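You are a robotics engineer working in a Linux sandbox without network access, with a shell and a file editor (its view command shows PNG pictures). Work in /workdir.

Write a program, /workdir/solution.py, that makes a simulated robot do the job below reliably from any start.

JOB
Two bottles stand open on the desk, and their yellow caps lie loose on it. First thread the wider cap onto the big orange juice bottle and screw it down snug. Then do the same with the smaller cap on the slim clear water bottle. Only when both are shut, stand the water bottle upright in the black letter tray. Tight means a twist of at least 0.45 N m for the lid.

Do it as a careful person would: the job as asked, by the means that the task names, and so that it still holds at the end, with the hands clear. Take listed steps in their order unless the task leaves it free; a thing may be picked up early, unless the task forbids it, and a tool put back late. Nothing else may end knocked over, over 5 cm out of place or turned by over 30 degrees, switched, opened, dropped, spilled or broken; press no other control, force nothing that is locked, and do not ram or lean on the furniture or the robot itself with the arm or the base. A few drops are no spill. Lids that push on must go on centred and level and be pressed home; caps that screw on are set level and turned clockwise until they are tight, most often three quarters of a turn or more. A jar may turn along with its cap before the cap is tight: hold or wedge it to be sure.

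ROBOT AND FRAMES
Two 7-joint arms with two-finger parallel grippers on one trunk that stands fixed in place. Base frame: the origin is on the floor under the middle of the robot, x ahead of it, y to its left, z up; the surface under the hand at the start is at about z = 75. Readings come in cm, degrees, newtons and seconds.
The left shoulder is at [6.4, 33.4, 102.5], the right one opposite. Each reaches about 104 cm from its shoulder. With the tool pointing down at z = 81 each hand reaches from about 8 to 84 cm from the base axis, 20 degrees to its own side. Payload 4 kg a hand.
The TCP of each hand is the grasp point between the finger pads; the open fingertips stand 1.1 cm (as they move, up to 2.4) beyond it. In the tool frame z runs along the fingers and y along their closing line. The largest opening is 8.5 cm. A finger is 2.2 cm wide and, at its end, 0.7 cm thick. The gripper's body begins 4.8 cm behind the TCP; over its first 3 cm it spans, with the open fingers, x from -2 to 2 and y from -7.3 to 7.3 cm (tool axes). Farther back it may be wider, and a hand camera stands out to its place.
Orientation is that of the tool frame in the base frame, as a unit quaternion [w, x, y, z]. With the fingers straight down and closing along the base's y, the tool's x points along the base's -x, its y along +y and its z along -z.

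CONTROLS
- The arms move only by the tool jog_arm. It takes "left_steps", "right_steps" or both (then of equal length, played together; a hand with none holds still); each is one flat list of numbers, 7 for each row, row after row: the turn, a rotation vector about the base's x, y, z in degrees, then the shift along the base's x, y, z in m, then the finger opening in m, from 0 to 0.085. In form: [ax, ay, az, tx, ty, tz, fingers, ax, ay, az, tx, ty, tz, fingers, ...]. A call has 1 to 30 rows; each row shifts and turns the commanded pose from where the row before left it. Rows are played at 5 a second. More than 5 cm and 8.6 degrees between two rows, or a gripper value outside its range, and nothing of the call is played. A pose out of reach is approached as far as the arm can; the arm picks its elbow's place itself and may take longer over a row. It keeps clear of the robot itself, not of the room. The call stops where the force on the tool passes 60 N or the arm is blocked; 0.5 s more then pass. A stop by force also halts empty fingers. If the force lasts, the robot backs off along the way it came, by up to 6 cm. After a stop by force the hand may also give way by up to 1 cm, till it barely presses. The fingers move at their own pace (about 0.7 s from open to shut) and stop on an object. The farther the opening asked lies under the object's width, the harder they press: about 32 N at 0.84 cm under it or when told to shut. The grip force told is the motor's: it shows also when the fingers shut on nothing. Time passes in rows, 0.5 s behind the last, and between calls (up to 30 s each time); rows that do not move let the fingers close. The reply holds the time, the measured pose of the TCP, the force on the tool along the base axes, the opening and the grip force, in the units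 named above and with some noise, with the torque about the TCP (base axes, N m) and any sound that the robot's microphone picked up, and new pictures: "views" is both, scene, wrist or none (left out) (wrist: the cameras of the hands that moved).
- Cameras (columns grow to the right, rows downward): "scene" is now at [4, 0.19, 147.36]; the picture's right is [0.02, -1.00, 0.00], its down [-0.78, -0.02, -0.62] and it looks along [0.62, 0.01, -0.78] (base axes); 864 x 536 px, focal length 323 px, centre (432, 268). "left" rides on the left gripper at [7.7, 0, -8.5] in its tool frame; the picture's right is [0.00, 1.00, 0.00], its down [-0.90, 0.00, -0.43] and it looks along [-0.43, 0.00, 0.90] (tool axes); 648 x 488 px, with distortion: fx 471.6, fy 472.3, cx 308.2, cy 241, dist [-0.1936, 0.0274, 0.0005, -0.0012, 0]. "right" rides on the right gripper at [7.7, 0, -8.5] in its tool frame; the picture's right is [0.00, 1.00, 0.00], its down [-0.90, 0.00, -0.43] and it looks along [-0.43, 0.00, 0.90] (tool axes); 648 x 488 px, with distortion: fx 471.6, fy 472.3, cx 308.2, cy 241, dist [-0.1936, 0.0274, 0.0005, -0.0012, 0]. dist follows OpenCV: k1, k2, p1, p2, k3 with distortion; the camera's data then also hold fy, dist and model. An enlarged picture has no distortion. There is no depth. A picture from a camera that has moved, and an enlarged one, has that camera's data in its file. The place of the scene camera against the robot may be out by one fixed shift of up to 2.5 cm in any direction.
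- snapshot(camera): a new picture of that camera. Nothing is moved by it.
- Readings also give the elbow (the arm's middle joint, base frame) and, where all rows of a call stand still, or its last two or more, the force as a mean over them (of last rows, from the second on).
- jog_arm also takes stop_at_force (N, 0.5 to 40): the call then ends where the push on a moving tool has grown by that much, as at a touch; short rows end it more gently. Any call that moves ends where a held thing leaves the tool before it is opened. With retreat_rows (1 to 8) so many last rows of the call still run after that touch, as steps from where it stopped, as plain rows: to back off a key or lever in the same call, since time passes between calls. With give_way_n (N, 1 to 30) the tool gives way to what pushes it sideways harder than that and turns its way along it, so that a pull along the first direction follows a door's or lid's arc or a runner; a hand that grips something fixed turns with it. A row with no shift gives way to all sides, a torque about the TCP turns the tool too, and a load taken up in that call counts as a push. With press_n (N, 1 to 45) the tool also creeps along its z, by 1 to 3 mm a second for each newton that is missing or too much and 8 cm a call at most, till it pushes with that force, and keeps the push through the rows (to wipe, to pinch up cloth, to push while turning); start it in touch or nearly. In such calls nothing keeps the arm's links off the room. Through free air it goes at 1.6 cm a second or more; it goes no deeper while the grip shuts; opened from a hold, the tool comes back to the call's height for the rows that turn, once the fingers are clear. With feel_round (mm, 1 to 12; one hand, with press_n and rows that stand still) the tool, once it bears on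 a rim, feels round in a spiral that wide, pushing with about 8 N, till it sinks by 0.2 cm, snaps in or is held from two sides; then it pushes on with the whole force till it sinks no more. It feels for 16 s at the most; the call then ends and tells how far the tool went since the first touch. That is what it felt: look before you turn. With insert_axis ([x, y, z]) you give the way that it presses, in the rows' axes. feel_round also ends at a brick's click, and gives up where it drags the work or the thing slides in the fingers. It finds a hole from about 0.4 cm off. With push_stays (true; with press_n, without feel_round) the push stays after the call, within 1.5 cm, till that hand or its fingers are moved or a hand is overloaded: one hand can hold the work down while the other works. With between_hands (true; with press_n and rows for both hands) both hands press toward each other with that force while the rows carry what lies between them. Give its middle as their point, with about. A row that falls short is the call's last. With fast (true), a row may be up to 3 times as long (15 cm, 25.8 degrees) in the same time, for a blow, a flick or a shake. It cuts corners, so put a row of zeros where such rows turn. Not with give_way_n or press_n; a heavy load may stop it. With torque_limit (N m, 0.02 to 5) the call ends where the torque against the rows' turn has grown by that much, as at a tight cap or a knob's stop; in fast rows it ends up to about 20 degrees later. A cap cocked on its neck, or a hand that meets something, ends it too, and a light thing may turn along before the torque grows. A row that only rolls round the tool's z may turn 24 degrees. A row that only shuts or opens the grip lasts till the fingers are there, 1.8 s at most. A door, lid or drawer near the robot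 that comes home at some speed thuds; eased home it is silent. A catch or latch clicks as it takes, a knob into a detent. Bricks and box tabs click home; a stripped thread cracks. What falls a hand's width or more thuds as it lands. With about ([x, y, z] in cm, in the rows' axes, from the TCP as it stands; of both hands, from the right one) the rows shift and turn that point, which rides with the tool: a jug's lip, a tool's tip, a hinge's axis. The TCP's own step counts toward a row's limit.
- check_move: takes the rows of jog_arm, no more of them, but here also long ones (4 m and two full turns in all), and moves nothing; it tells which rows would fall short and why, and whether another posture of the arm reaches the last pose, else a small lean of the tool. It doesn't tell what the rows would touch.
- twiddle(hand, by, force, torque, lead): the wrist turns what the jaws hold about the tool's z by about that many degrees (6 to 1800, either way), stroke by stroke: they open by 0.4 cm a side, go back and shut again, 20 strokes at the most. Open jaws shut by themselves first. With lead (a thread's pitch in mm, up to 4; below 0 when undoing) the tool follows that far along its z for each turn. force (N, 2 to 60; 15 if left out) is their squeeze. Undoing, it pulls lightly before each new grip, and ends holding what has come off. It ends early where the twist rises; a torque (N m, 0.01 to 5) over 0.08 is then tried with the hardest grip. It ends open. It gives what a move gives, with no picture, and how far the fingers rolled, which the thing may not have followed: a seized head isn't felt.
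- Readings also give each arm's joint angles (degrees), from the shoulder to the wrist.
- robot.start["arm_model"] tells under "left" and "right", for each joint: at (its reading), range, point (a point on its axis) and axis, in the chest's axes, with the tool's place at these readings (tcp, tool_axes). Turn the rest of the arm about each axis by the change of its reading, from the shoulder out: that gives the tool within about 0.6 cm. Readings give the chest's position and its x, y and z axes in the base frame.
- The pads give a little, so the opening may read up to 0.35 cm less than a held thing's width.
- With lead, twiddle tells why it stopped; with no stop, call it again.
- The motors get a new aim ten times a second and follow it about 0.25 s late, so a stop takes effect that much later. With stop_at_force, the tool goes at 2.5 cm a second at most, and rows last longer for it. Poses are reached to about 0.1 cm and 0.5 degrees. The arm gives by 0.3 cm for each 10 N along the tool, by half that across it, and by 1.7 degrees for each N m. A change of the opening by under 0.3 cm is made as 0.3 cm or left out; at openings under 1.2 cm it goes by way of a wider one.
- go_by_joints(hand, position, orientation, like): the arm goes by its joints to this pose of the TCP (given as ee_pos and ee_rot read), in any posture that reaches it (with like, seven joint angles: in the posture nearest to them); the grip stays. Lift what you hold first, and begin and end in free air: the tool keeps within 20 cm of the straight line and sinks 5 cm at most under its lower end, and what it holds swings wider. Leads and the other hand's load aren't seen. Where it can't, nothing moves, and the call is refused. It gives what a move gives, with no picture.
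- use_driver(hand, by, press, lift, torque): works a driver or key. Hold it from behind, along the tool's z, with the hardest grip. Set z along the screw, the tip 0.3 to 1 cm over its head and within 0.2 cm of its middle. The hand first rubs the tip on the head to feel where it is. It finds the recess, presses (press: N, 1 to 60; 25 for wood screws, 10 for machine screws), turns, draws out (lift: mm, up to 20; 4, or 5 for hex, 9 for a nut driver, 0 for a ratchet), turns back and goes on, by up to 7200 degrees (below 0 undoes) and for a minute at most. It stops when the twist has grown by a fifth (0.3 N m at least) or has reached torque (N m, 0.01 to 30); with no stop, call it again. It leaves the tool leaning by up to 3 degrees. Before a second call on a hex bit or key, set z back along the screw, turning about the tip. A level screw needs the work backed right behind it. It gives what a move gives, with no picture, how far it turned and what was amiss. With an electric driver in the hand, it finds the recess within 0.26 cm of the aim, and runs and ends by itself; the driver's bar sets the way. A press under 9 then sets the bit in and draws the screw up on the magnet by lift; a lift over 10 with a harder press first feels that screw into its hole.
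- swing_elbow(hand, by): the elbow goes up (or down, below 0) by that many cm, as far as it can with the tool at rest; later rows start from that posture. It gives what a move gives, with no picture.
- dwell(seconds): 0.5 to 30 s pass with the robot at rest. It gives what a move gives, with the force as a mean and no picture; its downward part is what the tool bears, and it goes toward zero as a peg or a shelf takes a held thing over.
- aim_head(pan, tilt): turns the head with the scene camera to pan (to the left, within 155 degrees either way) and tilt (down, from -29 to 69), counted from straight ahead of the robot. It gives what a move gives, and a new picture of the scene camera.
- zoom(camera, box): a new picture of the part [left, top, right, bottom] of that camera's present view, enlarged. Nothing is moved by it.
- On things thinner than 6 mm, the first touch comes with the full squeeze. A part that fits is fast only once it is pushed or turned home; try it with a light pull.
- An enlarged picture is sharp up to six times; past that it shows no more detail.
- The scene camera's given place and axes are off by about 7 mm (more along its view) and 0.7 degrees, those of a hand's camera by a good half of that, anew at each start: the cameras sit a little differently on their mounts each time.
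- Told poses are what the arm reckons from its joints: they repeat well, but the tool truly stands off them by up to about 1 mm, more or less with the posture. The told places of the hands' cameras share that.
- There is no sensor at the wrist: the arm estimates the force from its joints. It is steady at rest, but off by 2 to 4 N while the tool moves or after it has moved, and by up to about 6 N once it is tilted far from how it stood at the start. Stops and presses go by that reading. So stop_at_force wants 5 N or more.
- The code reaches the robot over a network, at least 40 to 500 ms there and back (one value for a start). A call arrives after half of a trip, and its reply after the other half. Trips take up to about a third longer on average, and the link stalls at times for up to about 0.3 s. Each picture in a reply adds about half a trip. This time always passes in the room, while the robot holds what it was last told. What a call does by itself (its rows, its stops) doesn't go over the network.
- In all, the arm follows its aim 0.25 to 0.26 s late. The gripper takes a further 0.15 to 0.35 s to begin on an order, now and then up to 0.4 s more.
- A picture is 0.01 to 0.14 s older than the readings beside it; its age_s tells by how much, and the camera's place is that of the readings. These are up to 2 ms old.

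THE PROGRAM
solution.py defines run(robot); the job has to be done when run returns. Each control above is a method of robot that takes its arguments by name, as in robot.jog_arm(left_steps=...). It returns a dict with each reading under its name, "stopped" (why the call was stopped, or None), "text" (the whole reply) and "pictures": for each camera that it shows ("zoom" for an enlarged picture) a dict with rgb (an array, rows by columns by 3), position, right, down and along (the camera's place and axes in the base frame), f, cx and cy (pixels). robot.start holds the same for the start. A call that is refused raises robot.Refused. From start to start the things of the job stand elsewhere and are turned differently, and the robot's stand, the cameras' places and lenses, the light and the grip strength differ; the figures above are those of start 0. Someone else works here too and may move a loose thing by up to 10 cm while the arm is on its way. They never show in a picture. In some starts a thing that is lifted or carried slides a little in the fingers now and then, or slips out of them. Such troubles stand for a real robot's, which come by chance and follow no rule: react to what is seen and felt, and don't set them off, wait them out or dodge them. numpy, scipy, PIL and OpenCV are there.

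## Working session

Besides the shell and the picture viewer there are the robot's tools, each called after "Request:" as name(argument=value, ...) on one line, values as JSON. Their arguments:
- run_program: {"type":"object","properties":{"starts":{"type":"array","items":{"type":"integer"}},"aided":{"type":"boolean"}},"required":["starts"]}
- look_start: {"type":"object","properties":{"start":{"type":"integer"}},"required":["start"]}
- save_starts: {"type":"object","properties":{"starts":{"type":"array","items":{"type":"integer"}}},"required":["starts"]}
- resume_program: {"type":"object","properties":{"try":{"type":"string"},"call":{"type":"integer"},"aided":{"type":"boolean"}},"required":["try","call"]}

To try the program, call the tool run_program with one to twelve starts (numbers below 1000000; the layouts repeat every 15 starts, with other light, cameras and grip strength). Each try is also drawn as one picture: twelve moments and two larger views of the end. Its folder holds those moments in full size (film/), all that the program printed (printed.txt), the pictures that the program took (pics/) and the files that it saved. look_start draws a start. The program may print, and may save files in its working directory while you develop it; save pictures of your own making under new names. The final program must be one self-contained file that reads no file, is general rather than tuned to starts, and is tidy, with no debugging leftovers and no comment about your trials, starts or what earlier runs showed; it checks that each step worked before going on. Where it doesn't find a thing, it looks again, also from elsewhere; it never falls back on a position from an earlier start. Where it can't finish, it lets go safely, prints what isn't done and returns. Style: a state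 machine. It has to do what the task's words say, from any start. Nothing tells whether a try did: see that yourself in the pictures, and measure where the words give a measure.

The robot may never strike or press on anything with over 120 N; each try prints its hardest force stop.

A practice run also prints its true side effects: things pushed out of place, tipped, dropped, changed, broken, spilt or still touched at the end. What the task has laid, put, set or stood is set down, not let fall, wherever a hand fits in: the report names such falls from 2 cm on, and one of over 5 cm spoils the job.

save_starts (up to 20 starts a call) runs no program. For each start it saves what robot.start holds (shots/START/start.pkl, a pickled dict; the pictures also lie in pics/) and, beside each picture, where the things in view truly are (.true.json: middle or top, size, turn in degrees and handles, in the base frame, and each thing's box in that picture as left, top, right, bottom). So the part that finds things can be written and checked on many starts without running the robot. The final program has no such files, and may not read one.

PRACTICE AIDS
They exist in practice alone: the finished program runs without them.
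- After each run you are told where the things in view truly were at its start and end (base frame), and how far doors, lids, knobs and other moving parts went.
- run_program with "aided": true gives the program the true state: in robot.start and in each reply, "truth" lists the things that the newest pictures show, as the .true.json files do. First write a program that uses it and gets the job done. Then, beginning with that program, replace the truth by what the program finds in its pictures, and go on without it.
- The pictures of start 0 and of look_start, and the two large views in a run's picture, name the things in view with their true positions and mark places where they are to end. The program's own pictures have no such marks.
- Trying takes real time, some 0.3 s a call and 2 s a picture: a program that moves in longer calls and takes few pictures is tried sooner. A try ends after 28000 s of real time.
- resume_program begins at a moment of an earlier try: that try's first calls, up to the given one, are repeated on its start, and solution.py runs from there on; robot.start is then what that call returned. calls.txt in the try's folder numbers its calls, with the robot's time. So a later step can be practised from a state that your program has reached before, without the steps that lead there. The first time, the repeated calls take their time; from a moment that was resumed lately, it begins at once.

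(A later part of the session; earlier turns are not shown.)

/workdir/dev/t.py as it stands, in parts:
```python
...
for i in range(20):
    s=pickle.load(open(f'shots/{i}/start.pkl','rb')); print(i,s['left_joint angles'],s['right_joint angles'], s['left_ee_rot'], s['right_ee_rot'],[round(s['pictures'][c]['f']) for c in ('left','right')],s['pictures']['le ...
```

```bash
mkdir -p /workdir/src; cd /workdir; cat > src/a_head.py <<'EOF'
"""Cap the juice bottle, cap the water bottle, then stand the water bottle in the letter tray.

The left hand steadies a bottle by its stiff shoulder while the right hand screws the cap on.
Lengths are in cm, angles in degrees, forces in N and torques in N m, all in the base frame.
"""
import itertools
import math
from dataclasses import dataclass

import cv2
import numpy as np
from scipy.spatial.transform import Rotation

DESK = 75.0
UP = np.array([0.0, 0.0, 1.0])


@dataclass(frozen=True)
class Shape:
    """A yellow upright cylinder: a cap, or the ring that a bottle wears under its thread."""
    radius: float
    low: float
    high: float
    hollow: bool = False


@dataclass(frozen=True)
class Bottle:
    name: str
    cap: str
    ring: Shape
    loose_cap: Shape
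    shut_cap: Shape
    outline: tuple      # (heights, radii) of a solid that holds the bottle at any turn
    neck_grip: float    # height at which the pads take the neck
    hold_height: float  # height of the steadying hand
    hold_gap: tuple     # openings at which that hand is on the stiff part of the shoulder
    seat: float         # height of the cap's lower edge when it rests on the thread
    twist: float        # torque to tighten the cap with


JUICE = Bottle(
    name="juice bottle", cap="wide cap",
    ring=Shape(2.03, DESK + 19.1, DESK + 19.55, hollow=True),
    loose_cap=Shape(2.05, DESK, DESK + 1.45), shut_cap=Shape(2.05, DESK + 19.7, DESK + 21.15),
    outline=((DESK + 12.5, DESK + 18.3, DESK + 21.3), (4.9, 2.2, 2.2)),
    neck_grip=DESK + 20.0, hold_height=DESK + 16.0, hold_gap=(5.2, 7.6), seat=DESK + 19.97, twist=0.8)
WATER = Bottle(
    name="water bottle", cap="small cap",
    ring=Shape(1.53, DESK + 19.7, DESK + 20.15, hollow=True),
    loose_cap=Shape(1.6, DESK, DESK + 1.25), shut_cap=Shape(1.6, DESK + 20.35, DESK + 21.6),
    outline=((DESK + 13.5, DESK + 18.7, DESK + 21.7), (3.3, 1.7, 1.7)),
    neck_grip=DESK + 20.4, hold_height=DESK + 17.7, hold_gap=(3.4, 4.4), seat=DESK + 20.65, twist=0.65)
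BOTTLES = (JUICE, WATER)
TRAY_HALF = np.array([12.75, 17.25])
TRAY_FLOOR = DESK + 0.4
TRAY_RIM = DESK + 6.5
SEARCH_AREA = (14.0, 90.0, -66.0, 62.0)


class Trouble(Exception):
    """A step did not work out; the state machine lets go and takes stock again."""


def at_height(xy, z):
    return np.array([xy[0], xy[1], z], float)


def heading(angle):
    return np.array([math.cos(math.radians(angle)), math.sin(math.radians(angle))])


def bearing(vector):
    return math.degrees(math.atan2(vector[1], vector[0]))


def distance(a, b):
    return float(np.linalg.norm(np.asarray(a)[:2] - np.asarray(b)[:2]))


def turned(axis, angle):
    """Rotation matrices about a base axis, for one angle or an array of them."""
    angle = np.radians(angle)
    i, j = {"x": (1, 2), "y": (2, 0), "z": (0, 1)}[axis]
    out = np.zeros(np.shape(angle) + (3, 3))
    out[..., i, i] = out[..., j, j] = np.cos(angle)
    out[..., j, i] = np.sin(angle)
    out[..., i, j] = -np.sin(angle)
    out[..., 3 - i - j, 3 - i - j] = 1.0
    return out


def attitude(yaw, pitch=90.0, roll=0.0):
    """Tool axes for fingers that point towards yaw and pitch down; at roll 0 the camera hangs below."""
    return turned("z", yaw) @ turned("y", pitch - 90.0) @ np.diag([-1.0, 1.0, -1.0]) @ turned("z", roll)


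EOF
cat > src/b_vision.py <<'EOF'
# ---------------------------------------------------------------- seeing

def white_balance(rgb):
    """Channel gains that turn the mostly grey room grey."""
    pixels = rgb[::4, ::4].reshape(-1, 3).astype(np.float32) + 1.0
    pixels = pixels[pixels[:, 1] >= np.percentile(pixels[:, 1], 40)]
    return (1.0 / np.median(pixels / pixels[:, 1:2], axis=0)).astype(np.float32)


@dataclass
class Sighting:
    xy: np.ndarray
    radius: float
    support: float


class View:
    """One picture with its camera's data."""

    def __init__(self, picture, gains):
        self.data = picture
        self.origin = np.asarray(picture["position"], float)
        self.axes = np.array([picture["right"], picture["down"], picture["along"]], float)
        self.height, self.width = picture["rgb"].shape[:2]
        self.rgb = picture["rgb"].astype(np.float32) * gains
        red, green, blue = cv2.split(cv2.GaussianBlur(self.rgb, (0, 0), 0.8))
        not_orange = (green - blue) - 0.55 * (red - blue)
        not_green = (red - blue) - 0.75 * (green - blue)
        self.yellow = np.clip(np.minimum(5.0 * not_orange, 2.5 * not_green) / (red + 25.0), 0.0, 0.8)

    def project(self, points):
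        """Pixel places of points; those that the lens can't show land far outside."""
        local = (np.asarray(points, float) - self.origin) @ self.axes.T
        depth = np.maximum(local[..., 2], 1e-3)
        x, y = local[..., 0] / depth, local[..., 1] / depth
        r2 = x * x + y * y
        if self.data.get("dist") is not None:
            k1, k2, p1, p2, k3 = self.data["dist"]
            radial = 1.0 + r2 * (k1 + r2 * (k2 + r2 * k3))
            x, y = (x * radial + 2 * p1 * x * y + p2 * (r2 + 2 * x * x),
                    y * radial + 2 * p2 * x * y + p1 * (r2 + 2 * y * y))
        pixels = np.stack([self.data["f"] * x + self.data["cx"],
                           self.data.get("fy", self.data["f"]) * y + self.data["cy"]], axis=-1)
        pixels[(local[..., 2] < 1.0) | (r2 > 4.0)] = -1e4
        return pixels

    def inside(self, pixels, margin=0.0):
        return ((pixels[..., 0] >= margin) & (pixels[..., 0] <= self.width - 1 - margin)
                & (pixels[..., 1] >= margin) & (pixels[..., 1] <= self.height - 1 - margin))

    def sample(self, image, points):
        """Values of image at a two-dimensional array of points."""
        pixels = self.project(points).astype(np.float32)
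        return cv2.remap(image, pixels[..., 0], pixels[..., 1], cv2.INTER_LINEAR)

    def measure(self, shape, xy, reach=0.7):
        """Fits the outline of a yellow cylinder that stands about at xy."""
        angles = np.linspace(0.0, 2.0 * math.pi, 72, endpoint=False)
        normals = np.stack([np.cos(angles), np.sin(angles)], axis=1)
        design = np.column_stack([normals, np.ones(len(angles))])
        xy, radius, support = np.array(xy, float), shape.radius, 0.0
        pixel = np.linalg.norm(self.origin - at_height(xy, shape.high)) / self.data["f"]
        blur = max(0.04, 0.7 * pixel)
        for span in (reach, 0.45, 0.3, 0.3):
            offsets = np.arange(-span - 0.2, span + 0.2, 0.02)
            near_side = ((self.origin[:2] - xy - radius * normals) * normals).sum(axis=1) > 0
            points = np.empty((len(angles), len(offsets), 3))
            points[..., :2] = xy + normals[:, None] * (radius + offsets)[None, :, None]
            points[..., 2] = np.where(near_side, shape.low, shape.high)[:, None]
            rays = cv2.GaussianBlur(self.sample(self.yellow, points), (0, 0), blur / 0.02, sigmaY=0.7)
            fall = -np.gradient(rays, axis=1) * (np.abs(offsets) <= span)
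            edge = offsets[fall.argmax(axis=1)]
            drop = fall.max(axis=1) * 2.5 * blur / 0.02
            seen = (drop > 0.05) & self.inside(self.project(points[:, -1]))
            if seen.sum() < 14:
                return Sighting(xy, radius, 0.0)
            weight = strength = seen * np.minimum(drop, 0.25)
            for scale in (0.3, 0.15, 0.08, 0.05, 0.05):
                normal_matrix = design.T @ (design * weight[:, None]) + np.diag([1e-3, 1e-3, 0.02])
                step = np.linalg.solve(normal_matrix, design.T @ (weight * edge))
                misfit = edge - design @ step
                weight = strength / (1.0 + (misfit / max(scale, 0.5 * pixel)) ** 2) ** 2
            xy, radius = xy + step[:2], radius + step[2]
            support = float(np.mean(seen & (np.abs(misfit) < max(0.1, pixel))))
        return Sighting(xy, radius, support)

    def find(self, shape, near=None, within=14.0):
        """The best sighting of shape, on the whole desk or round a place, or None."""
        cell = 0.15
        x0, x1, y0, y1 = SEARCH_AREA if near is None else (
            near[0] - within, near[0] + within, near[1] - within, near[1] + within)
        xs, ys = np.meshgrid(np.arange(x0, x1, cell), np.arange(y0, y1, cell), indexing="ij")
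        plane = np.stack([xs, ys, np.full_like(xs, 0.35 * shape.low + 0.65 * shape.high)], axis=-1)
        top_view = self.sample(self.yellow, plane)
        span = np.arange(-24, 25) * cell
        rim = np.hypot(*np.meshgrid(span, span)) - shape.radius
        around = (rim > 0.6) & (rim < 1.3)
        if shape.hollow:
            body, around = (rim > -0.4) & (rim < 0.15), around | (rim < -0.85)
        else:
            body = rim < 0.0
        score = cv2.filter2D(top_view, -1, (body / body.sum() - around / around.sum()).astype(np.float32))
        for _ in range(5):
            peak = np.unravel_index(score.argmax(), score.shape)
            if score[peak] < (0.035 if shape.hollow else 0.2):
                break
            sighting = self.measure(shape, plane[peak][:2])
            if self.matches(shape, sighting):
                return sighting
            score[np.hypot(xs - xs[peak], ys - ys[peak]) < 2.5] = 0.0
        return None

    def matches(self, shape, sighting):
        """Whether a fitted outline has the size of shape, and is hollow or filled like it."""
        if sighting.support < (0.4 if shape.hollow else 0.6) or abs(sighting.radius / shape.radius - 1.0) > 0.125:
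            return False
        span = np.linspace(-0.4, 0.4, 7) * shape.radius
        middle = np.stack(np.meshgrid(sighting.xy[0] + span, sighting.xy[1] + span, [shape.high]), axis=-1)[:, :, 0]
        return (np.percentile(self.sample(self.yellow, middle), 30) < 0.25) == shape.hollow


EOF
cat > dev/tv.py <<'EOF'
import sys,pickle,json,time,numpy as np
exec(open('src/a_head.py').read()+open('src/b_vision.py').read())
np.set_printoptions(precision=2,suppress=True)
for i in range(20):
    s=pickle.load(open(f'shots/{i}/start.pkl','rb')); T={}
    for j in (i,i%15,i%15+15):
      if j<20:
        for c in ('scene','left','right'):
            for t in json.load(open(f'shots/{j}/pics/000_{c}.true.json'))['things']:
                if 'centre' in t: T[t['size'][0]]=np.array(t['centre'][:2])
    T.setdefault(4.1,np.array([37,-29.]))
    for c in ('scene','left','right'):
        p=s['pictures'][c]; v=View(p,white_balance(p['rgb'])); o=f'{i:2d} {c[0]}'
        for k,sh in ((8.2,JUICE.ring),(6.4,WATER.ring),(4.1,JUICE.loose_cap),(3.2,WATER.loose_cap)):
            r=v.find(sh); vis=v.inside(v.project(at_height(T[k],sh.high)[None]),15)[0]
            o+=' | '+((' MISS' if vis else ' -').ljust(22) if r is None else '%5.1f %5.1f r%.2f s%.2f'%(*(r.xy-T[k]),r.radius,r.support))
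        print(o)
EOF
time python3 dev/tv.py
```

```text
 0 s |  MISS                  |  MISS                  |  MISS                  |  MISS                 
 0 l |  -                     |   0.4  -0.4 r1.55 s0.68 |  -                     |   0.5  -0.6 r1.44 s0.99
 0 r |  -0.9  -0.1 r1.90 s0.76 |  -                     |  -0.1   0.0 r1.93 s1.00 |  -0.0  -0.5 r1.46 s1.00
 1 s |  24.2  26.5 r1.95 s0.62 | -21.8 -26.1 r1.37 s0.51 |  MISS                  |  MISS                 
 1 l |  -                     |  -0.6   0.0 r1.47 s0.78 |  -                     |  -0.1   0.3 r1.42 s0.89
 1 r |  -                     |  -                     |   0.8   0.6 r1.90 s0.93 |   0.9   0.7 r1.50 s1.00
 2 s |  -1.5  -0.5 r2.11 s0.68 |  -1.7  -0.3 r1.55 s0.61 |  -1.6  -0.8 r1.89 s1.00 |  -1.8  -0.6 r1.44 s1.00
 2 l |  -                     |  -0.1  -0.2 r1.48 s0.43 |  -                     |  -0.1  -0.2 r1.48 s0.86
 2 r |  -0.2  -0.4 r1.96 s0.68 |  MISS                  |  -0.4  -0.7 r1.95 s0.97 |  -0.4  -0.5 r1.51 s1.00
 3 s |  MISS                  | -15.3 -61.5 r1.36 s0.56 |   0.9   0.9 r1.80 s1.00 |  MISS                 
 3 l |  -                     |  -                     |  -                     |  -0.3  -0.1 r1.43 s0.90
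 3 r |  MISS                  |  -                     |   0.1  -0.1 r1.90 s0.93 |   0.1  -0.2 r1.49 s1.00
 4 s |  MISS                  |  20.0 -63.6 r1.70 s0.46 |  MISS                  |   1.9 -24.0 r1.79 s1.00
 4 l |  -                     |  -                     |  -                     |   0.1  -0.5 r1.41 s0.78
 4 r |  -0.0  -0.4 r2.04 s0.67 |  -                     |  -0.0  -0.6 r1.91 s0.94 |  -                    
 5 s |   1.9   0.8 r2.07 s0.69 |  MISS                  |   1.9   0.9 r1.83 s0.99 |   1.7   1.0 r1.41 s1.00
 5 l |  -                     |  -                     |  -                     |  -0.2   0.1 r1.44 s0.86
 5 r |   0.1   0.0 r1.88 s0.68 |  -                     |   0.3   0.3 r1.88 s0.96 |   0.3  -0.0 r1.47 s0.94
 6 s |   1.5  -1.5 r2.11 s0.88 |  MISS                  |   1.0  -1.5 r1.95 s1.00 |   0.8  -0.9 r1.48 s1.00
 6 l |  -                     |  -0.1  -0.1 r1.53 s0.74 |  -                     |  -0.1  -0.2 r1.41 s0.79
 6 r |  -0.3  -0.0 r1.93 s0.71 |  -                     |  -0.2   0.0 r1.99 s1.00 |  -0.2   0.0 r1.52 s1.00
 7 s |  -1.2   0.8 r2.13 s0.72 |  -1.4   0.7 r1.69 s0.47 |  -1.0   1.7 r1.80 s1.00 |  -0.8   1.2 r1.40 s1.00
 7 l |  -0.1   1.0 r2.08 s0.57 |  -0.1   1.2 r1.48 s0.75 |  -                     |  -0.2   1.2 r1.41 s0.90
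 7 r |  -0.2  -0.1 r1.98 s0.78 |  MISS                  |  -0.3   0.0 r1.88 s0.78 |  -0.2   0.1 r1.50 s1.00
 8 s |   2.1   0.9 r2.10 s0.72 |   1.8   1.3 r1.67 s0.89 |   1.7   1.1 r1.89 s1.00 |   1.7   1.3 r1.45 s1.00
 8 l |  -                     |  -0.4  -0.0 r1.49 s0.71 |  -                     |  -0.4   0.2 r1.43 s0.99
 8 r |  -1.2   0.2 r1.85 s0.72 |  -                     |  -0.2   0.2 r1.84 s0.90 |  -0.1  -0.3 r1.42 s1.00
 9 s |   2.1  -0.2 r2.07 s0.54 |  -6.5 -70.8 r1.69 s0.50 |   1.7  -0.1 r1.86 s1.00 |   1.6   0.2 r1.40 s1.00
 9 l |  -                     |  -0.2  -0.0 r1.50 s0.71 |  -                     |  -0.2   0.1 r1.43 s0.94
 9 r |   0.4   0.2 r1.96 s0.43 |  -                     |   0.2   0.0 r1.92 s0.97 |   0.0  -0.1 r1.48 s1.00
10 s |   0.8   0.1 r2.14 s0.42 |  38.8 -68.4 r1.66 s0.50 |   0.6   0.0 r1.85 s1.00 |   0.6   0.3 r1.43 s1.00
10 l |  -                     |  -                     |  -                     |  -0.7  -0.3 r1.47 s0.97
10 r |  -0.7   0.3 r1.91 s0.65 |  -0.3   0.4 r1.53 s0.83 |  -0.9   0.8 r1.91 s0.94 |  -0.6   0.6 r1.51 s0.93
11 s |  MISS                  |   6.9 -32.6 r1.71 s0.42 |   1.3   0.9 r1.81 s1.00 |  MISS                 
11 l |  -                     |  -0.1   0.1 r1.60 s0.62 |  -                     |  -                    
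11 r |   0.4   0.1 r2.01 s0.58 |   0.4   0.2 r1.57 s0.79 |   0.4   0.1 r1.93 s0.99 |   0.4   0.1 r1.50 s0.97
12 s |   1.8  -0.9 r2.14 s0.64 |  MISS                  |   1.5  -0.7 r1.85 s1.00 |   1.3  -0.4 r1.43 s1.00
12 l |  -                     |  -0.5   0.1 r1.59 s0.57 |  -                     |  -                    
12 r |  -0.7  -0.1 r1.92 s0.68 |  -0.6  -0.4 r1.53 s0.69 |  -0.6   0.0 r1.95 s1.00 |  -0.5  -0.1 r1.48 s1.00
13 s |  MISS                  | -13.9 -77.7 r1.68 s0.50 |  -0.6  -2.1 r1.85 s1.00 |  -0.5  -1.7 r1.43 s1.00
13 l |  -                     |  -0.3   0.2 r1.48 s0.72 |  -                     |  -0.0   0.3 r1.43 s0.86
13 r |  -                     |  -                     |  -0.5  -0.2 r1.91 s1.00 |  -0.5   0.0 r1.48 s1.00
14 s |  MISS                  |  MISS                  |  -0.1   0.3 r1.84 s1.00 |  -0.1   0.1 r1.40 s1.00
14 l |  -                     |  -0.4  -0.6 r1.51 s0.68 |  -                     |  -0.4  -0.5 r1.41 s0.85
14 r |   0.3  -0.2 r2.00 s0.74 |   0.2   0.2 r1.65 s0.57 |   0.1  -0.3 r1.89 s0.78 |  -0.1  -0.2 r1.49 s1.00
15 s |  MISS                  |  MISS                  |   1.4  -1.7 r1.85 s1.00 |  MISS                 
15 l |  -                     |  -0.3  -0.2 r1.49 s0.65 |  -                     |  MISS                 
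15 r |  -                     |  -                     |  -0.5  -0.6 r1.87 s1.00 |  -                    
16 s |  23.8  25.9 r1.80 s0.60 |  MISS                  |  MISS                  |   0.7  -1.0 r1.44 s1.00
16 l |  -                     |   0.4  -0.0 r1.56 s0.64 |  -                     |  MISS                 
16 r |  -                     |  -                     |  -0.3  -0.5 r1.91 s1.00 |  -0.2  -0.7 r1.46 s1.00
17 s |   2.0  -1.8 r2.16 s0.86 |   2.5  -1.4 r1.65 s0.92 |   1.5  -2.4 r1.91 s1.00 |   1.4  -1.5 r1.45 s1.00
17 l |  -                     |  -0.2   0.6 r1.50 s0.69 |  -                     |  MISS                 
17 r |  -0.0  -0.1 r1.95 s0.83 |  -                     |  -0.1   0.0 r1.93 s1.00 |  -0.0   0.1 r1.46 s1.00
18 s |   1.4  -1.7 r2.17 s0.69 |  MISS                  |   0.7  -1.2 r1.89 s1.00 |   0.5  -0.7 r1.43 s1.00
18 l |  -                     |  -                     |   0.4  -0.3 r1.89 s1.00 |   0.4  -0.1 r1.45 s1.00
18 r |  MISS                  |  -                     |  -0.5  -0.1 r1.90 s0.97 |  -0.4  -0.5 r1.45 s1.00
19 s |   0.7   0.6 r2.06 s0.69 |  MISS                  |   0.5   0.6 r1.85 s1.00 |   0.3   0.7 r1.41 s1.00
19 l |  -                     |  -                     |  -                     |  -                    
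19 r |  -0.1   0.2 r1.92 s0.61 |  -                     |   0.2  -0.0 r1.88 s1.00 |   0.5  -0.3 r1.45 s1.00
real	0m11.149s
user	0m9.369s
sys	0m2.146s
```

```bash
cd /workdir && ls -la . src dev runs && cat src/a_head.py && cat src/b_vision.py
```

```text
.:
total 36
drwxr-xr-x  8 agent agent 4096 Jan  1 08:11 .
drwxr-xr-x 22 root  root  4096 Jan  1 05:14 ..
drwxr-xr-x  3 agent agent 4096 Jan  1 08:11 dev
drwxr-xr-x  2 agent agent 4096 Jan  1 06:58 pics
drwxr-xr-x 15 agent agent 4096 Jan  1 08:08 runs
drwxr-xr-x 22 agent agent 4096 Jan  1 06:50 shots
-rw-r--r--  1 agent agent  701 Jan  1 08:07 solution.py
drwxr-xr-x  2 agent agent 4096 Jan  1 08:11 src
drwxr-xr-x  3 agent agent 4096 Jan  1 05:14 start0

dev:
total 32
drwxr-xr-x 3 agent agent 4096 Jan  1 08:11 .
drwxr-xr-x 8 agent agent 4096 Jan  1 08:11 ..
drwxr-xr-x 2 agent agent 4096 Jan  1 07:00 __pycache__
-rw-r--r-- 1 agent agent 1072 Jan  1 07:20 grid.py
-rw-r--r-- 1 agent agent 3985 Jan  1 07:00 lib.py
-rw-r--r-- 1 agent agent  506 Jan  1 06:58 mont.py
-rw-r--r-- 1 agent agent  529 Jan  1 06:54 t.py
-rw-r--r-- 1 agent agent  988 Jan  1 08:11 tv.py

runs:
total 60
drwxr-xr-x 15 agent agent 4096 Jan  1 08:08 .
drwxr-xr-x  8 agent agent 4096 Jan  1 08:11 ..
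drwxr-xr-x  4 agent agent 4096 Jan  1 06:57 002_start0
drwxr-xr-x  4 agent agent 4096 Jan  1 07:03 003_start0
drwxr-xr-x  4 agent agent 4096 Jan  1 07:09 004_start0
drwxr-xr-x  4 agent agent 4096 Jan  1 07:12 005_start0
drwxr-xr-x  4 agent agent 4096 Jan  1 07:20 006_start0
drwxr-xr-x  4 agent agent 4096 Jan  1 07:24 007_start0
drwxr-xr-x  3 agent agent 4096 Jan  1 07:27 008_start0
drwxr-xr-x  3 agent agent 4096 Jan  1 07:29 009_start0
drwxr-xr-x  4 agent agent 4096 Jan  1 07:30 010_start0
drwxr-xr-x  4 agent agent 4096 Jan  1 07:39 011_start0
drwxr-xr-x  4 agent agent 4096 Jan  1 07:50 012_start0
drwxr-xr-x  4 agent agent 4096 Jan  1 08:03 013_start0
drwxr-xr-x  4 agent agent 4096 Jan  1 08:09 014_start0

src:
total 20
drwxr-xr-x 2 agent agent 4096 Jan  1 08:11 .
drwxr-xr-x 8 agent agent 4096 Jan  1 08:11 ..
-rw-r--r-- 1 agent agent 3308 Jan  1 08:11 a_head.py
-rw-r--r-- 1 agent agent 6406 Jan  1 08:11 b_vision.py
"""Cap the juice bottle, cap the water bottle, then stand the water bottle in the letter tray.

The left hand steadies a bottle by its stiff shoulder while the right hand screws the cap on.
Lengths are in cm, angles in degrees, forces in N and torques in N m, all in the base frame.
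"""
import itertools
import math
from dataclasses import dataclass

import cv2
import numpy as np
from scipy.spatial.transform import Rotation

DESK = 75.0
UP = np.array([0.0, 0.0, 1.0])


@dataclass(frozen=True)
class Shape:
    """A yellow upright cylinder: a cap, or the ring that a bottle wears under its thread."""
    radius: float
    low: float
    high: float
    hollow: bool = False


@dataclass(frozen=True)
class Bottle:
    name: str
    cap: str
    ring: Shape
    loose_cap: Shape
    shut_cap: Shape
    outline: tuple      # (heights, radii) of a solid that holds the bottle at any turn
    neck_grip: float    # height at which the pads take the neck
    hold_height: float  # height of the steadying hand
    hold_gap: tuple     # openings at which that hand is on the stiff part of the shoulder
    seat: float         # height of the cap's lower edge when it rests on the thread
    twist: float        # torque to tighten the cap with


JUICE = Bottle(
    name="juice bottle", cap="wide cap",
    ring=Shape(2.03, DESK + 19.1, DESK + 19.55, hollow=True),
    loose_cap=Shape(2.05, DESK, DESK + 1.45), shut_cap=Shape(2.05, DESK + 19.7, DESK + 21.15),
    outline=((DESK + 12.5, DESK + 18.3, DESK + 21.3), (4.9, 2.2, 2.2)),
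    neck_grip=DESK + 20.0, hold_height=DESK + 16.0, hold_gap=(5.2, 7.6), seat=DESK + 19.97, twist=0.8)
WATER = Bottle(
    name="water bottle", cap="small cap",
    ring=Shape(1.53, DESK + 19.7, DESK + 20.15, hollow=True),
    loose_cap=Shape(1.6, DESK, DESK + 1.25), shut_cap=Shape(1.6, DESK + 20.35, DESK + 21.6),
    outline=((DESK + 13.5, DESK + 18.7, DESK + 21.7), (3.3, 1.7, 1.7)),
    neck_grip=DESK + 20.4, hold_height=DESK + 17.7, hold_gap=(3.4, 4.4), seat=DESK + 20.65, twist=0.65)
BOTTLES = (JUICE, WATER)
TRAY_HALF = np.array([12.75, 17.25])
TRAY_FLOOR = DESK + 0.4
TRAY_RIM = DESK + 6.5
SEARCH_AREA = (14.0, 90.0, -66.0, 62.0)


class Trouble(Exception):
    """A step did not work out; the state machine lets go and takes stock again."""


def at_height(xy, z):
    return np.array([xy[0], xy[1], z], float)


def heading(angle):
    return np.array([math.cos(math.radians(angle)), math.sin(math.radians(angle))])


def bearing(vector):
    return math.degrees(math.atan2(vector[1], vector[0]))


def distance(a, b):
    return float(np.linalg.norm(np.asarray(a)[:2] - np.asarray(b)[:2]))


def turned(axis, angle):
    """Rotation matrices about a base axis, for one angle or an array of them."""
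    angle = np.radians(angle)
    i, j = {"x": (1, 2), "y": (2, 0), "z": (0, 1)}[axis]
    out = np.zeros(np.shape(angle) + (3, 3))
    out[..., i, i] = out[..., j, j] = np.cos(angle)
    out[..., j, i] = np.sin(angle)
    out[..., i, j] = -np.sin(angle)
    out[..., 3 - i - j, 3 - i - j] = 1.0
    return out


def attitude(yaw, pitch=90.0, roll=0.0):
    """Tool axes for fingers that point towards yaw and pitch down; at roll 0 the camera hangs below."""
    return turned("z", yaw) @ turned("y", pitch - 90.0) @ np.diag([-1.0, 1.0, -1.0]) @ turned("z", roll)


# ---------------------------------------------------------------- seeing

def white_balance(rgb):
    """Channel gains that turn the mostly grey room grey."""
    pixels = rgb[::4, ::4].reshape(-1, 3).astype(np.float32) + 1.0
    pixels = pixels[pixels[:, 1] >= np.percentile(pixels[:, 1], 40)]
    return (1.0 / np.median(pixels / pixels[:, 1:2], axis=0)).astype(np.float32)


@dataclass
class Sighting:
    xy: np.ndarray
    radius: float
    support: float


class View:
    """One picture with its camera's data."""

    def __init__(self, picture, gains):
        self.data = picture
        self.origin = np.asarray(picture["position"], float)
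        self.axes = np.array([picture["right"], picture["down"], picture["along"]], float)
        self.height, self.width = picture["rgb"].shape[:2]
        self.rgb = picture["rgb"].astype(np.float32) * gains
        red, green, blue = cv2.split(cv2.GaussianBlur(self.rgb, (0, 0), 0.8))
        not_orange = (green - blue) - 0.55 * (red - blue)
        not_green = (red - blue) - 0.75 * (green - blue)
        self.yellow = np.clip(np.minimum(5.0 * not_orange, 2.5 * not_green) / (red + 25.0), 0.0, 0.8)

    def project(self, points):
        """Pixel places of points; those that the lens can't show land far outside."""
        local = (np.asarray(points, float) - self.origin) @ self.axes.T
        depth = np.maximum(local[..., 2], 1e-3)
        x, y = local[..., 0] / depth, local[..., 1] / depth
        r2 = x * x + y * y
        if self.data.get("dist") is not None:
            k1, k2, p1, p2, k3 = self.data["dist"]
            radial = 1.0 + r2 * (k1 + r2 * (k2 + r2 * k3))
            x, y = (x * radial + 2 * p1 * x * y + p2 * (r2 + 2 * x * x),
                    y * radial + 2 * p2 * x * y + p1 * (r2 + 2 * y * y))
        pixels = np.stack([self.data["f"] * x + self.data["cx"],
                           self.data.get("fy", self.data["f"]) * y + self.data["cy"]], axis=-1)
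        pixels[(local[..., 2] < 1.0) | (r2 > 4.0)] = -1e4
        return pixels

    def inside(self, pixels, margin=0.0):
        return ((pixels[..., 0] >= margin) & (pixels[..., 0] <= self.width - 1 - margin)
                & (pixels[..., 1] >= margin) & (pixels[..., 1] <= self.height - 1 - margin))

    def sample(self, image, points):
        """Values of image at a two-dimensional array of points."""
        pixels = self.project(points).astype(np.float32)
        return cv2.remap(image, pixels[..., 0], pixels[..., 1], cv2.INTER_LINEAR)

    def measure(self, shape, xy, reach=0.7):
        """Fits the outline of a yellow cylinder that stands about at xy."""
        angles = np.linspace(0.0, 2.0 * math.pi, 72, endpoint=False)
        normals = np.stack([np.cos(angles), np.sin(angles)], axis=1)
        design = np.column_stack([normals, np.ones(len(angles))])
        xy, radius, support = np.array(xy, float), shape.radius, 0.0
        pixel = np.linalg.norm(self.origin - at_height(xy, shape.high)) / self.data["f"]
        blur = max(0.04, 0.7 * pixel)
        for span in (reach, 0.45, 0.3, 0.3):
            offsets = np.arange(-span - 0.2, span + 0.2, 0.02)
            near_side = ((self.origin[:2] - xy - radius * normals) * normals).sum(axis=1) > 0
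            points = np.empty((len(angles), len(offsets), 3))
            points[..., :2] = xy + normals[:, None] * (radius + offsets)[None, :, None]
            points[..., 2] = np.where(near_side, shape.low, shape.high)[:, None]
            rays = cv2.GaussianBlur(self.sample(self.yellow, points), (0, 0), blur / 0.02, sigmaY=0.7)
            fall = -np.gradient(rays, axis=1) * (np.abs(offsets) <= span)
            edge = offsets[fall.argmax(axis=1)]
            drop = fall.max(axis=1) * 2.5 * blur / 0.02
            seen = (drop > 0.05) & self.inside(self.project(points[:, -1]))
            if seen.sum() < 14:
                return Sighting(xy, radius, 0.0)
            weight = strength = seen * np.minimum(drop, 0.25)
            for scale in (0.3, 0.15, 0.08, 0.05, 0.05):
                normal_matrix = design.T @ (design * weight[:, None]) + np.diag([1e-3, 1e-3, 0.02])
                step = np.linalg.solve(normal_matrix, design.T @ (weight * edge))
                misfit = edge - design @ step
                weight = strength / (1.0 + (misfit / max(scale, 0.5 * pixel)) ** 2) ** 2
            xy, radius = xy + step[:2], radius + step[2]
            support = float(np.mean(seen & (np.abs(misfit) < max(0.1, pixel))))
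        return Sighting(xy, radius, support)

    def find(self, shape, near=None, within=14.0):
        """The best sighting of shape, on the whole desk or round a place, or None."""
        cell = 0.15
        x0, x1, y0, y1 = SEARCH_AREA if near is None else (
            near[0] - within, near[0] + within, near[1] - within, near[1] + within)
        xs, ys = np.meshgrid(np.arange(x0, x1, cell), np.arange(y0, y1, cell), indexing="ij")
        plane = np.stack([xs, ys, np.full_like(xs, 0.35 * shape.low + 0.65 * shape.high)], axis=-1)
        top_view = self.sample(self.yellow, plane)
        span = np.arange(-24, 25) * cell
        rim = np.hypot(*np.meshgrid(span, span)) - shape.radius
        around = (rim > 0.6) & (rim < 1.3)
        if shape.hollow:
            body, around = (rim > -0.4) & (rim < 0.15), around | (rim < -0.85)
        else:
            body = rim < 0.0
        score = cv2.filter2D(top_view, -1, (body / body.sum() - around / around.sum()).astype(np.float32))
        for _ in range(5):
            peak = np.unravel_index(score.argmax(), score.shape)
            if score[peak] < (0.035 if shape.hollow else 0.2):
                break
            sighting = self.measure(shape, plane[peak][:2])
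            if self.matches(shape, sighting):
                return sighting
            score[np.hypot(xs - xs[peak], ys - ys[peak]) < 2.5] = 0.0
        return None

    def matches(self, shape, sighting):
        """Whether a fitted outline has the size of shape, and is hollow or filled like it."""
        if sighting.support < (0.4 if shape.hollow else 0.6) or abs(sighting.radius / shape.radius - 1.0) > 0.125:
            return False
        span = np.linspace(-0.4, 0.4, 7) * shape.radius
        middle = np.stack(np.meshgrid(sighting.xy[0] + span, sighting.xy[1] + span, [shape.high]), axis=-1)[:, :, 0]
        return (np.percentile(self.sample(self.yellow, middle), 30) < 0.25) == shape.hollow
```

```bash
cd /workdir && cat dev/lib.py && cat dev/tv.py && cat solution.py
```

```text
import numpy as np, math, pickle
from scipy.spatial.transform import Rotation as Rot
np.set_printoptions(precision=2, suppress=True, linewidth=160)
def q2R(q): return Rot.from_quat([q[1],q[2],q[3],q[0]]).as_matrix()
def R2q(R):
    x,y,z,w=Rot.from_matrix(R).as_quat(); return [float(w),float(x),float(y),float(z)]
def rz(a):
    a=math.radians(a); c,s=math.cos(a),math.sin(a); return np.array([[c,-s,0],[s,c,0],[0,0,1.]])
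def ry(a):
    a=math.radians(a); c,s=math.cos(a),math.sin(a); return np.array([[c,0,s],[0,1,0],[-s,0,c]])
DOWN=np.diag([-1.,1,-1])
def tool(yaw,pitch=90): return rz(yaw)@ry(pitch-90)@DOWN
def rod(a,t):
    K=np.array([[0,-a[2],a[1]],[a[2],0,-a[0]],[-a[1],a[0],0]]); return np.eye(3)+math.sin(t)*K+(1-math.cos(t))*K@K
class Arm:
    def __init__(s,start,h):
        m=start['arm_model'][h]; C=np.array(start['chest axes']).T; c=np.array(start['chest position'])
        s.at=np.array(m['at']); s.rng=np.array(m['range']); s.P=np.array(m['point'])@C.T+c
        s.A=np.array(m['axis'])@C.T; s.A/=np.linalg.norm(s.A,axis=1)[:,None]
        s.t=C@np.array(m['tcp'])+c; s.R=Rot.from_matrix(C@np.array(m['tool_axes']).T).as_matrix()
    def fk(s,q):
        R=np.eye(3); t=np.zeros(3); P=[];A=[]
        for i in range(7):
            P.append(R@s.P[i]+t); A.append(R@s.A[i])
            Ri=rod(s.A[i],math.radians(q[i]-s.at[i])); t=t+R@(s.P[i]-Ri@s.P[i]); R=R@Ri
        return R@s.t+t,R@s.R,np.array(P),np.array(A)
    def ik(s,p,R,q0,it=80):
        q=np.array(q0,float)
        for _ in range(it):
            t,Rc,P,A=s.fk(q)
            e=np.r_[p-t,20*Rot.from_matrix(R@Rc.T).as_rotvec()]
            if np.linalg.norm(e)<0.02: return q
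            J=np.r_[np.cross(A,t-P).T,20*A.T]
            d=J.T@np.linalg.solve(J@J.T+4*np.eye(6),e); d*=min(1,0.3/np.abs(d).max())
            q=np.clip(q+np.degrees(d),s.rng[:,0]+3,s.rng[:,1]-3)
        return None
class Bot:
    def __init__(s,robot):
        s.r=robot; s.s=robot.start; s.grip={h:min(.085,s.s[h+'_finger_gap']/100) for h in('left','right')}
    def pos(s,h): return np.array(s.s[h+'_ee_pos'])
    def rot(s,h): return q2R(s.s[h+'_ee_rot'])
    def show(s,h,tag=''):
        r=s.s
        print(f"[{r['clock']:.1f}] {tag} {h} p={s.pos(h)} gap={r[h+'_finger_gap']} gf={r[h+'_grasp_force']} F={r[h+'_wrist_force']} T={r[h+'_wrist_torque']} q={r[h+'_joint angles']} stop={r['stopped']}")
    def rows(s,h,rows,**k):
        s.s=s.r.jog_arm(**{h+'_steps':[float(v) for r in rows for v in r]},**k); return s.s
    def move(s,h,p,R=None,grip=None,step=4.,astep=7.,**k):
        if grip is not None: s.grip[h]=grip/100
        d=np.array(p,float)-s.pos(h); w=np.zeros(3) if R is None else np.degrees(Rot.from_matrix(R@s.rot(h).T).as_rotvec())
        n=max(1,math.ceil(np.linalg.norm(d)/step),math.ceil(np.linalg.norm(w)/astep))
        row=[*(w/n),*(d/n/100),s.grip[h]]
        while n>0:
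            m=min(n,30); n-=m
            kk=dict(k)
            if n>0: kk.pop('views',None)
            s.rows(h,[row]*m,**kk)
            if s.s['stopped']: break
        return s.s
    def fingers(s,h,g,**k):
        s.grip[h]=g/100; return s.rows(h,[[0]*6+[g/100]]*3,**k)
    def joints(s,h,p,R,like=None):
        k={} if like is None else {'like':[float(v) for v in like]}
        s.s=s.r.go_by_joints(hand=h,position=[float(v) for v in p],orientation=R2q(R),**k); return s.s
def best(arm,p,R,qn,q7=None):
    rng=np.random.default_rng(0); out=[]
    for k in range(30):
        q0=np.array([rng.uniform(-90,90),rng.uniform(0,60),rng.uniform(-40,40),rng.uniform(40,120),rng.uniform(-170,170),rng.uniform(-100,100),rng.uniform(-170,170)])
        q=arm.ik(p,R,q0)
        if q is not None:
            m=np.min(np.minimum(q-arm.rng[:,0],arm.rng[:,1]-q)); e=arm.fk(q)[2][3][2]
            out.append((-min(m,30)*3-e+0.02*np.abs(q-qn).sum(),q))
    return min(out,key=lambda o:o[0])[1]
def extra(s):
    return [l for l in s['text'].split('\n') if not l.startswith(('left_','right_','chest','head','clock','truth'))]
import sys,pickle,json,time,numpy as np
exec(open('src/a_head.py').read()+open('src/b_vision.py').read())
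np.set_printoptions(precision=2,suppress=True)
for i in range(20):
    s=pickle.load(open(f'shots/{i}/start.pkl','rb')); T={}
    for j in (i,i%15,i%15+15):
      if j<20:
        for c in ('scene','left','right'):
            for t in json.load(open(f'shots/{j}/pics/000_{c}.true.json'))['things']:
                if 'centre' in t: T[t['size'][0]]=np.array(t['centre'][:2])
    T.setdefault(4.1,np.array([37,-29.]))
    for c in ('scene','left','right'):
        p=s['pictures'][c]; v=View(p,white_balance(p['rgb'])); o=f'{i:2d} {c[0]}'
        for k,sh in ((8.2,JUICE.ring),(6.4,WATER.ring),(4.1,JUICE.loose_cap),(3.2,WATER.loose_cap)):
            r=v.find(sh); vis=v.inside(v.project(at_height(T[k],sh.high)[None]),15)[0]
            o+=' | '+((' MISS' if vis else ' -').ljust(22) if r is None else '%5.1f %5.1f r%.2f s%.2f'%(*(r.xy-T[k]),r.radius,r.support))
        print(o)
import sys,os; sys.path.insert(0,'/workdir/dev')
from lib import *
def run(robot):
    b=Bot(robot); b.grip={'left':0,'right':0}
    def sh(t):
        s=b.s; print(t,s['left_ee_pos'],s['left_ee_rot'],s['left_finger_gap'],s['left_wrist_force'],s['left_wrist_torque'],s['left_elbow'],s['stopped'])
    sh('start')
    for k in range(8):
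        b.rows('left',[[0,0,0,0,0,-0.001,0]]+[[0]*7]*2); sh(k)
    robot.snapshot(camera='scene')
    b.rows('left',[[0,0,0,0,0,0.008,0]]+[[0]*7]*2); sh('up')
    for k in range(3):
        b.rows('left',[[0]*7]*5,press_n=18,insert_axis=[0,0,-1],push_stays=True); sh('press')
    print([t for t in robot.snapshot(camera='right')['truth'] if 'bottle' in t['name']])
```

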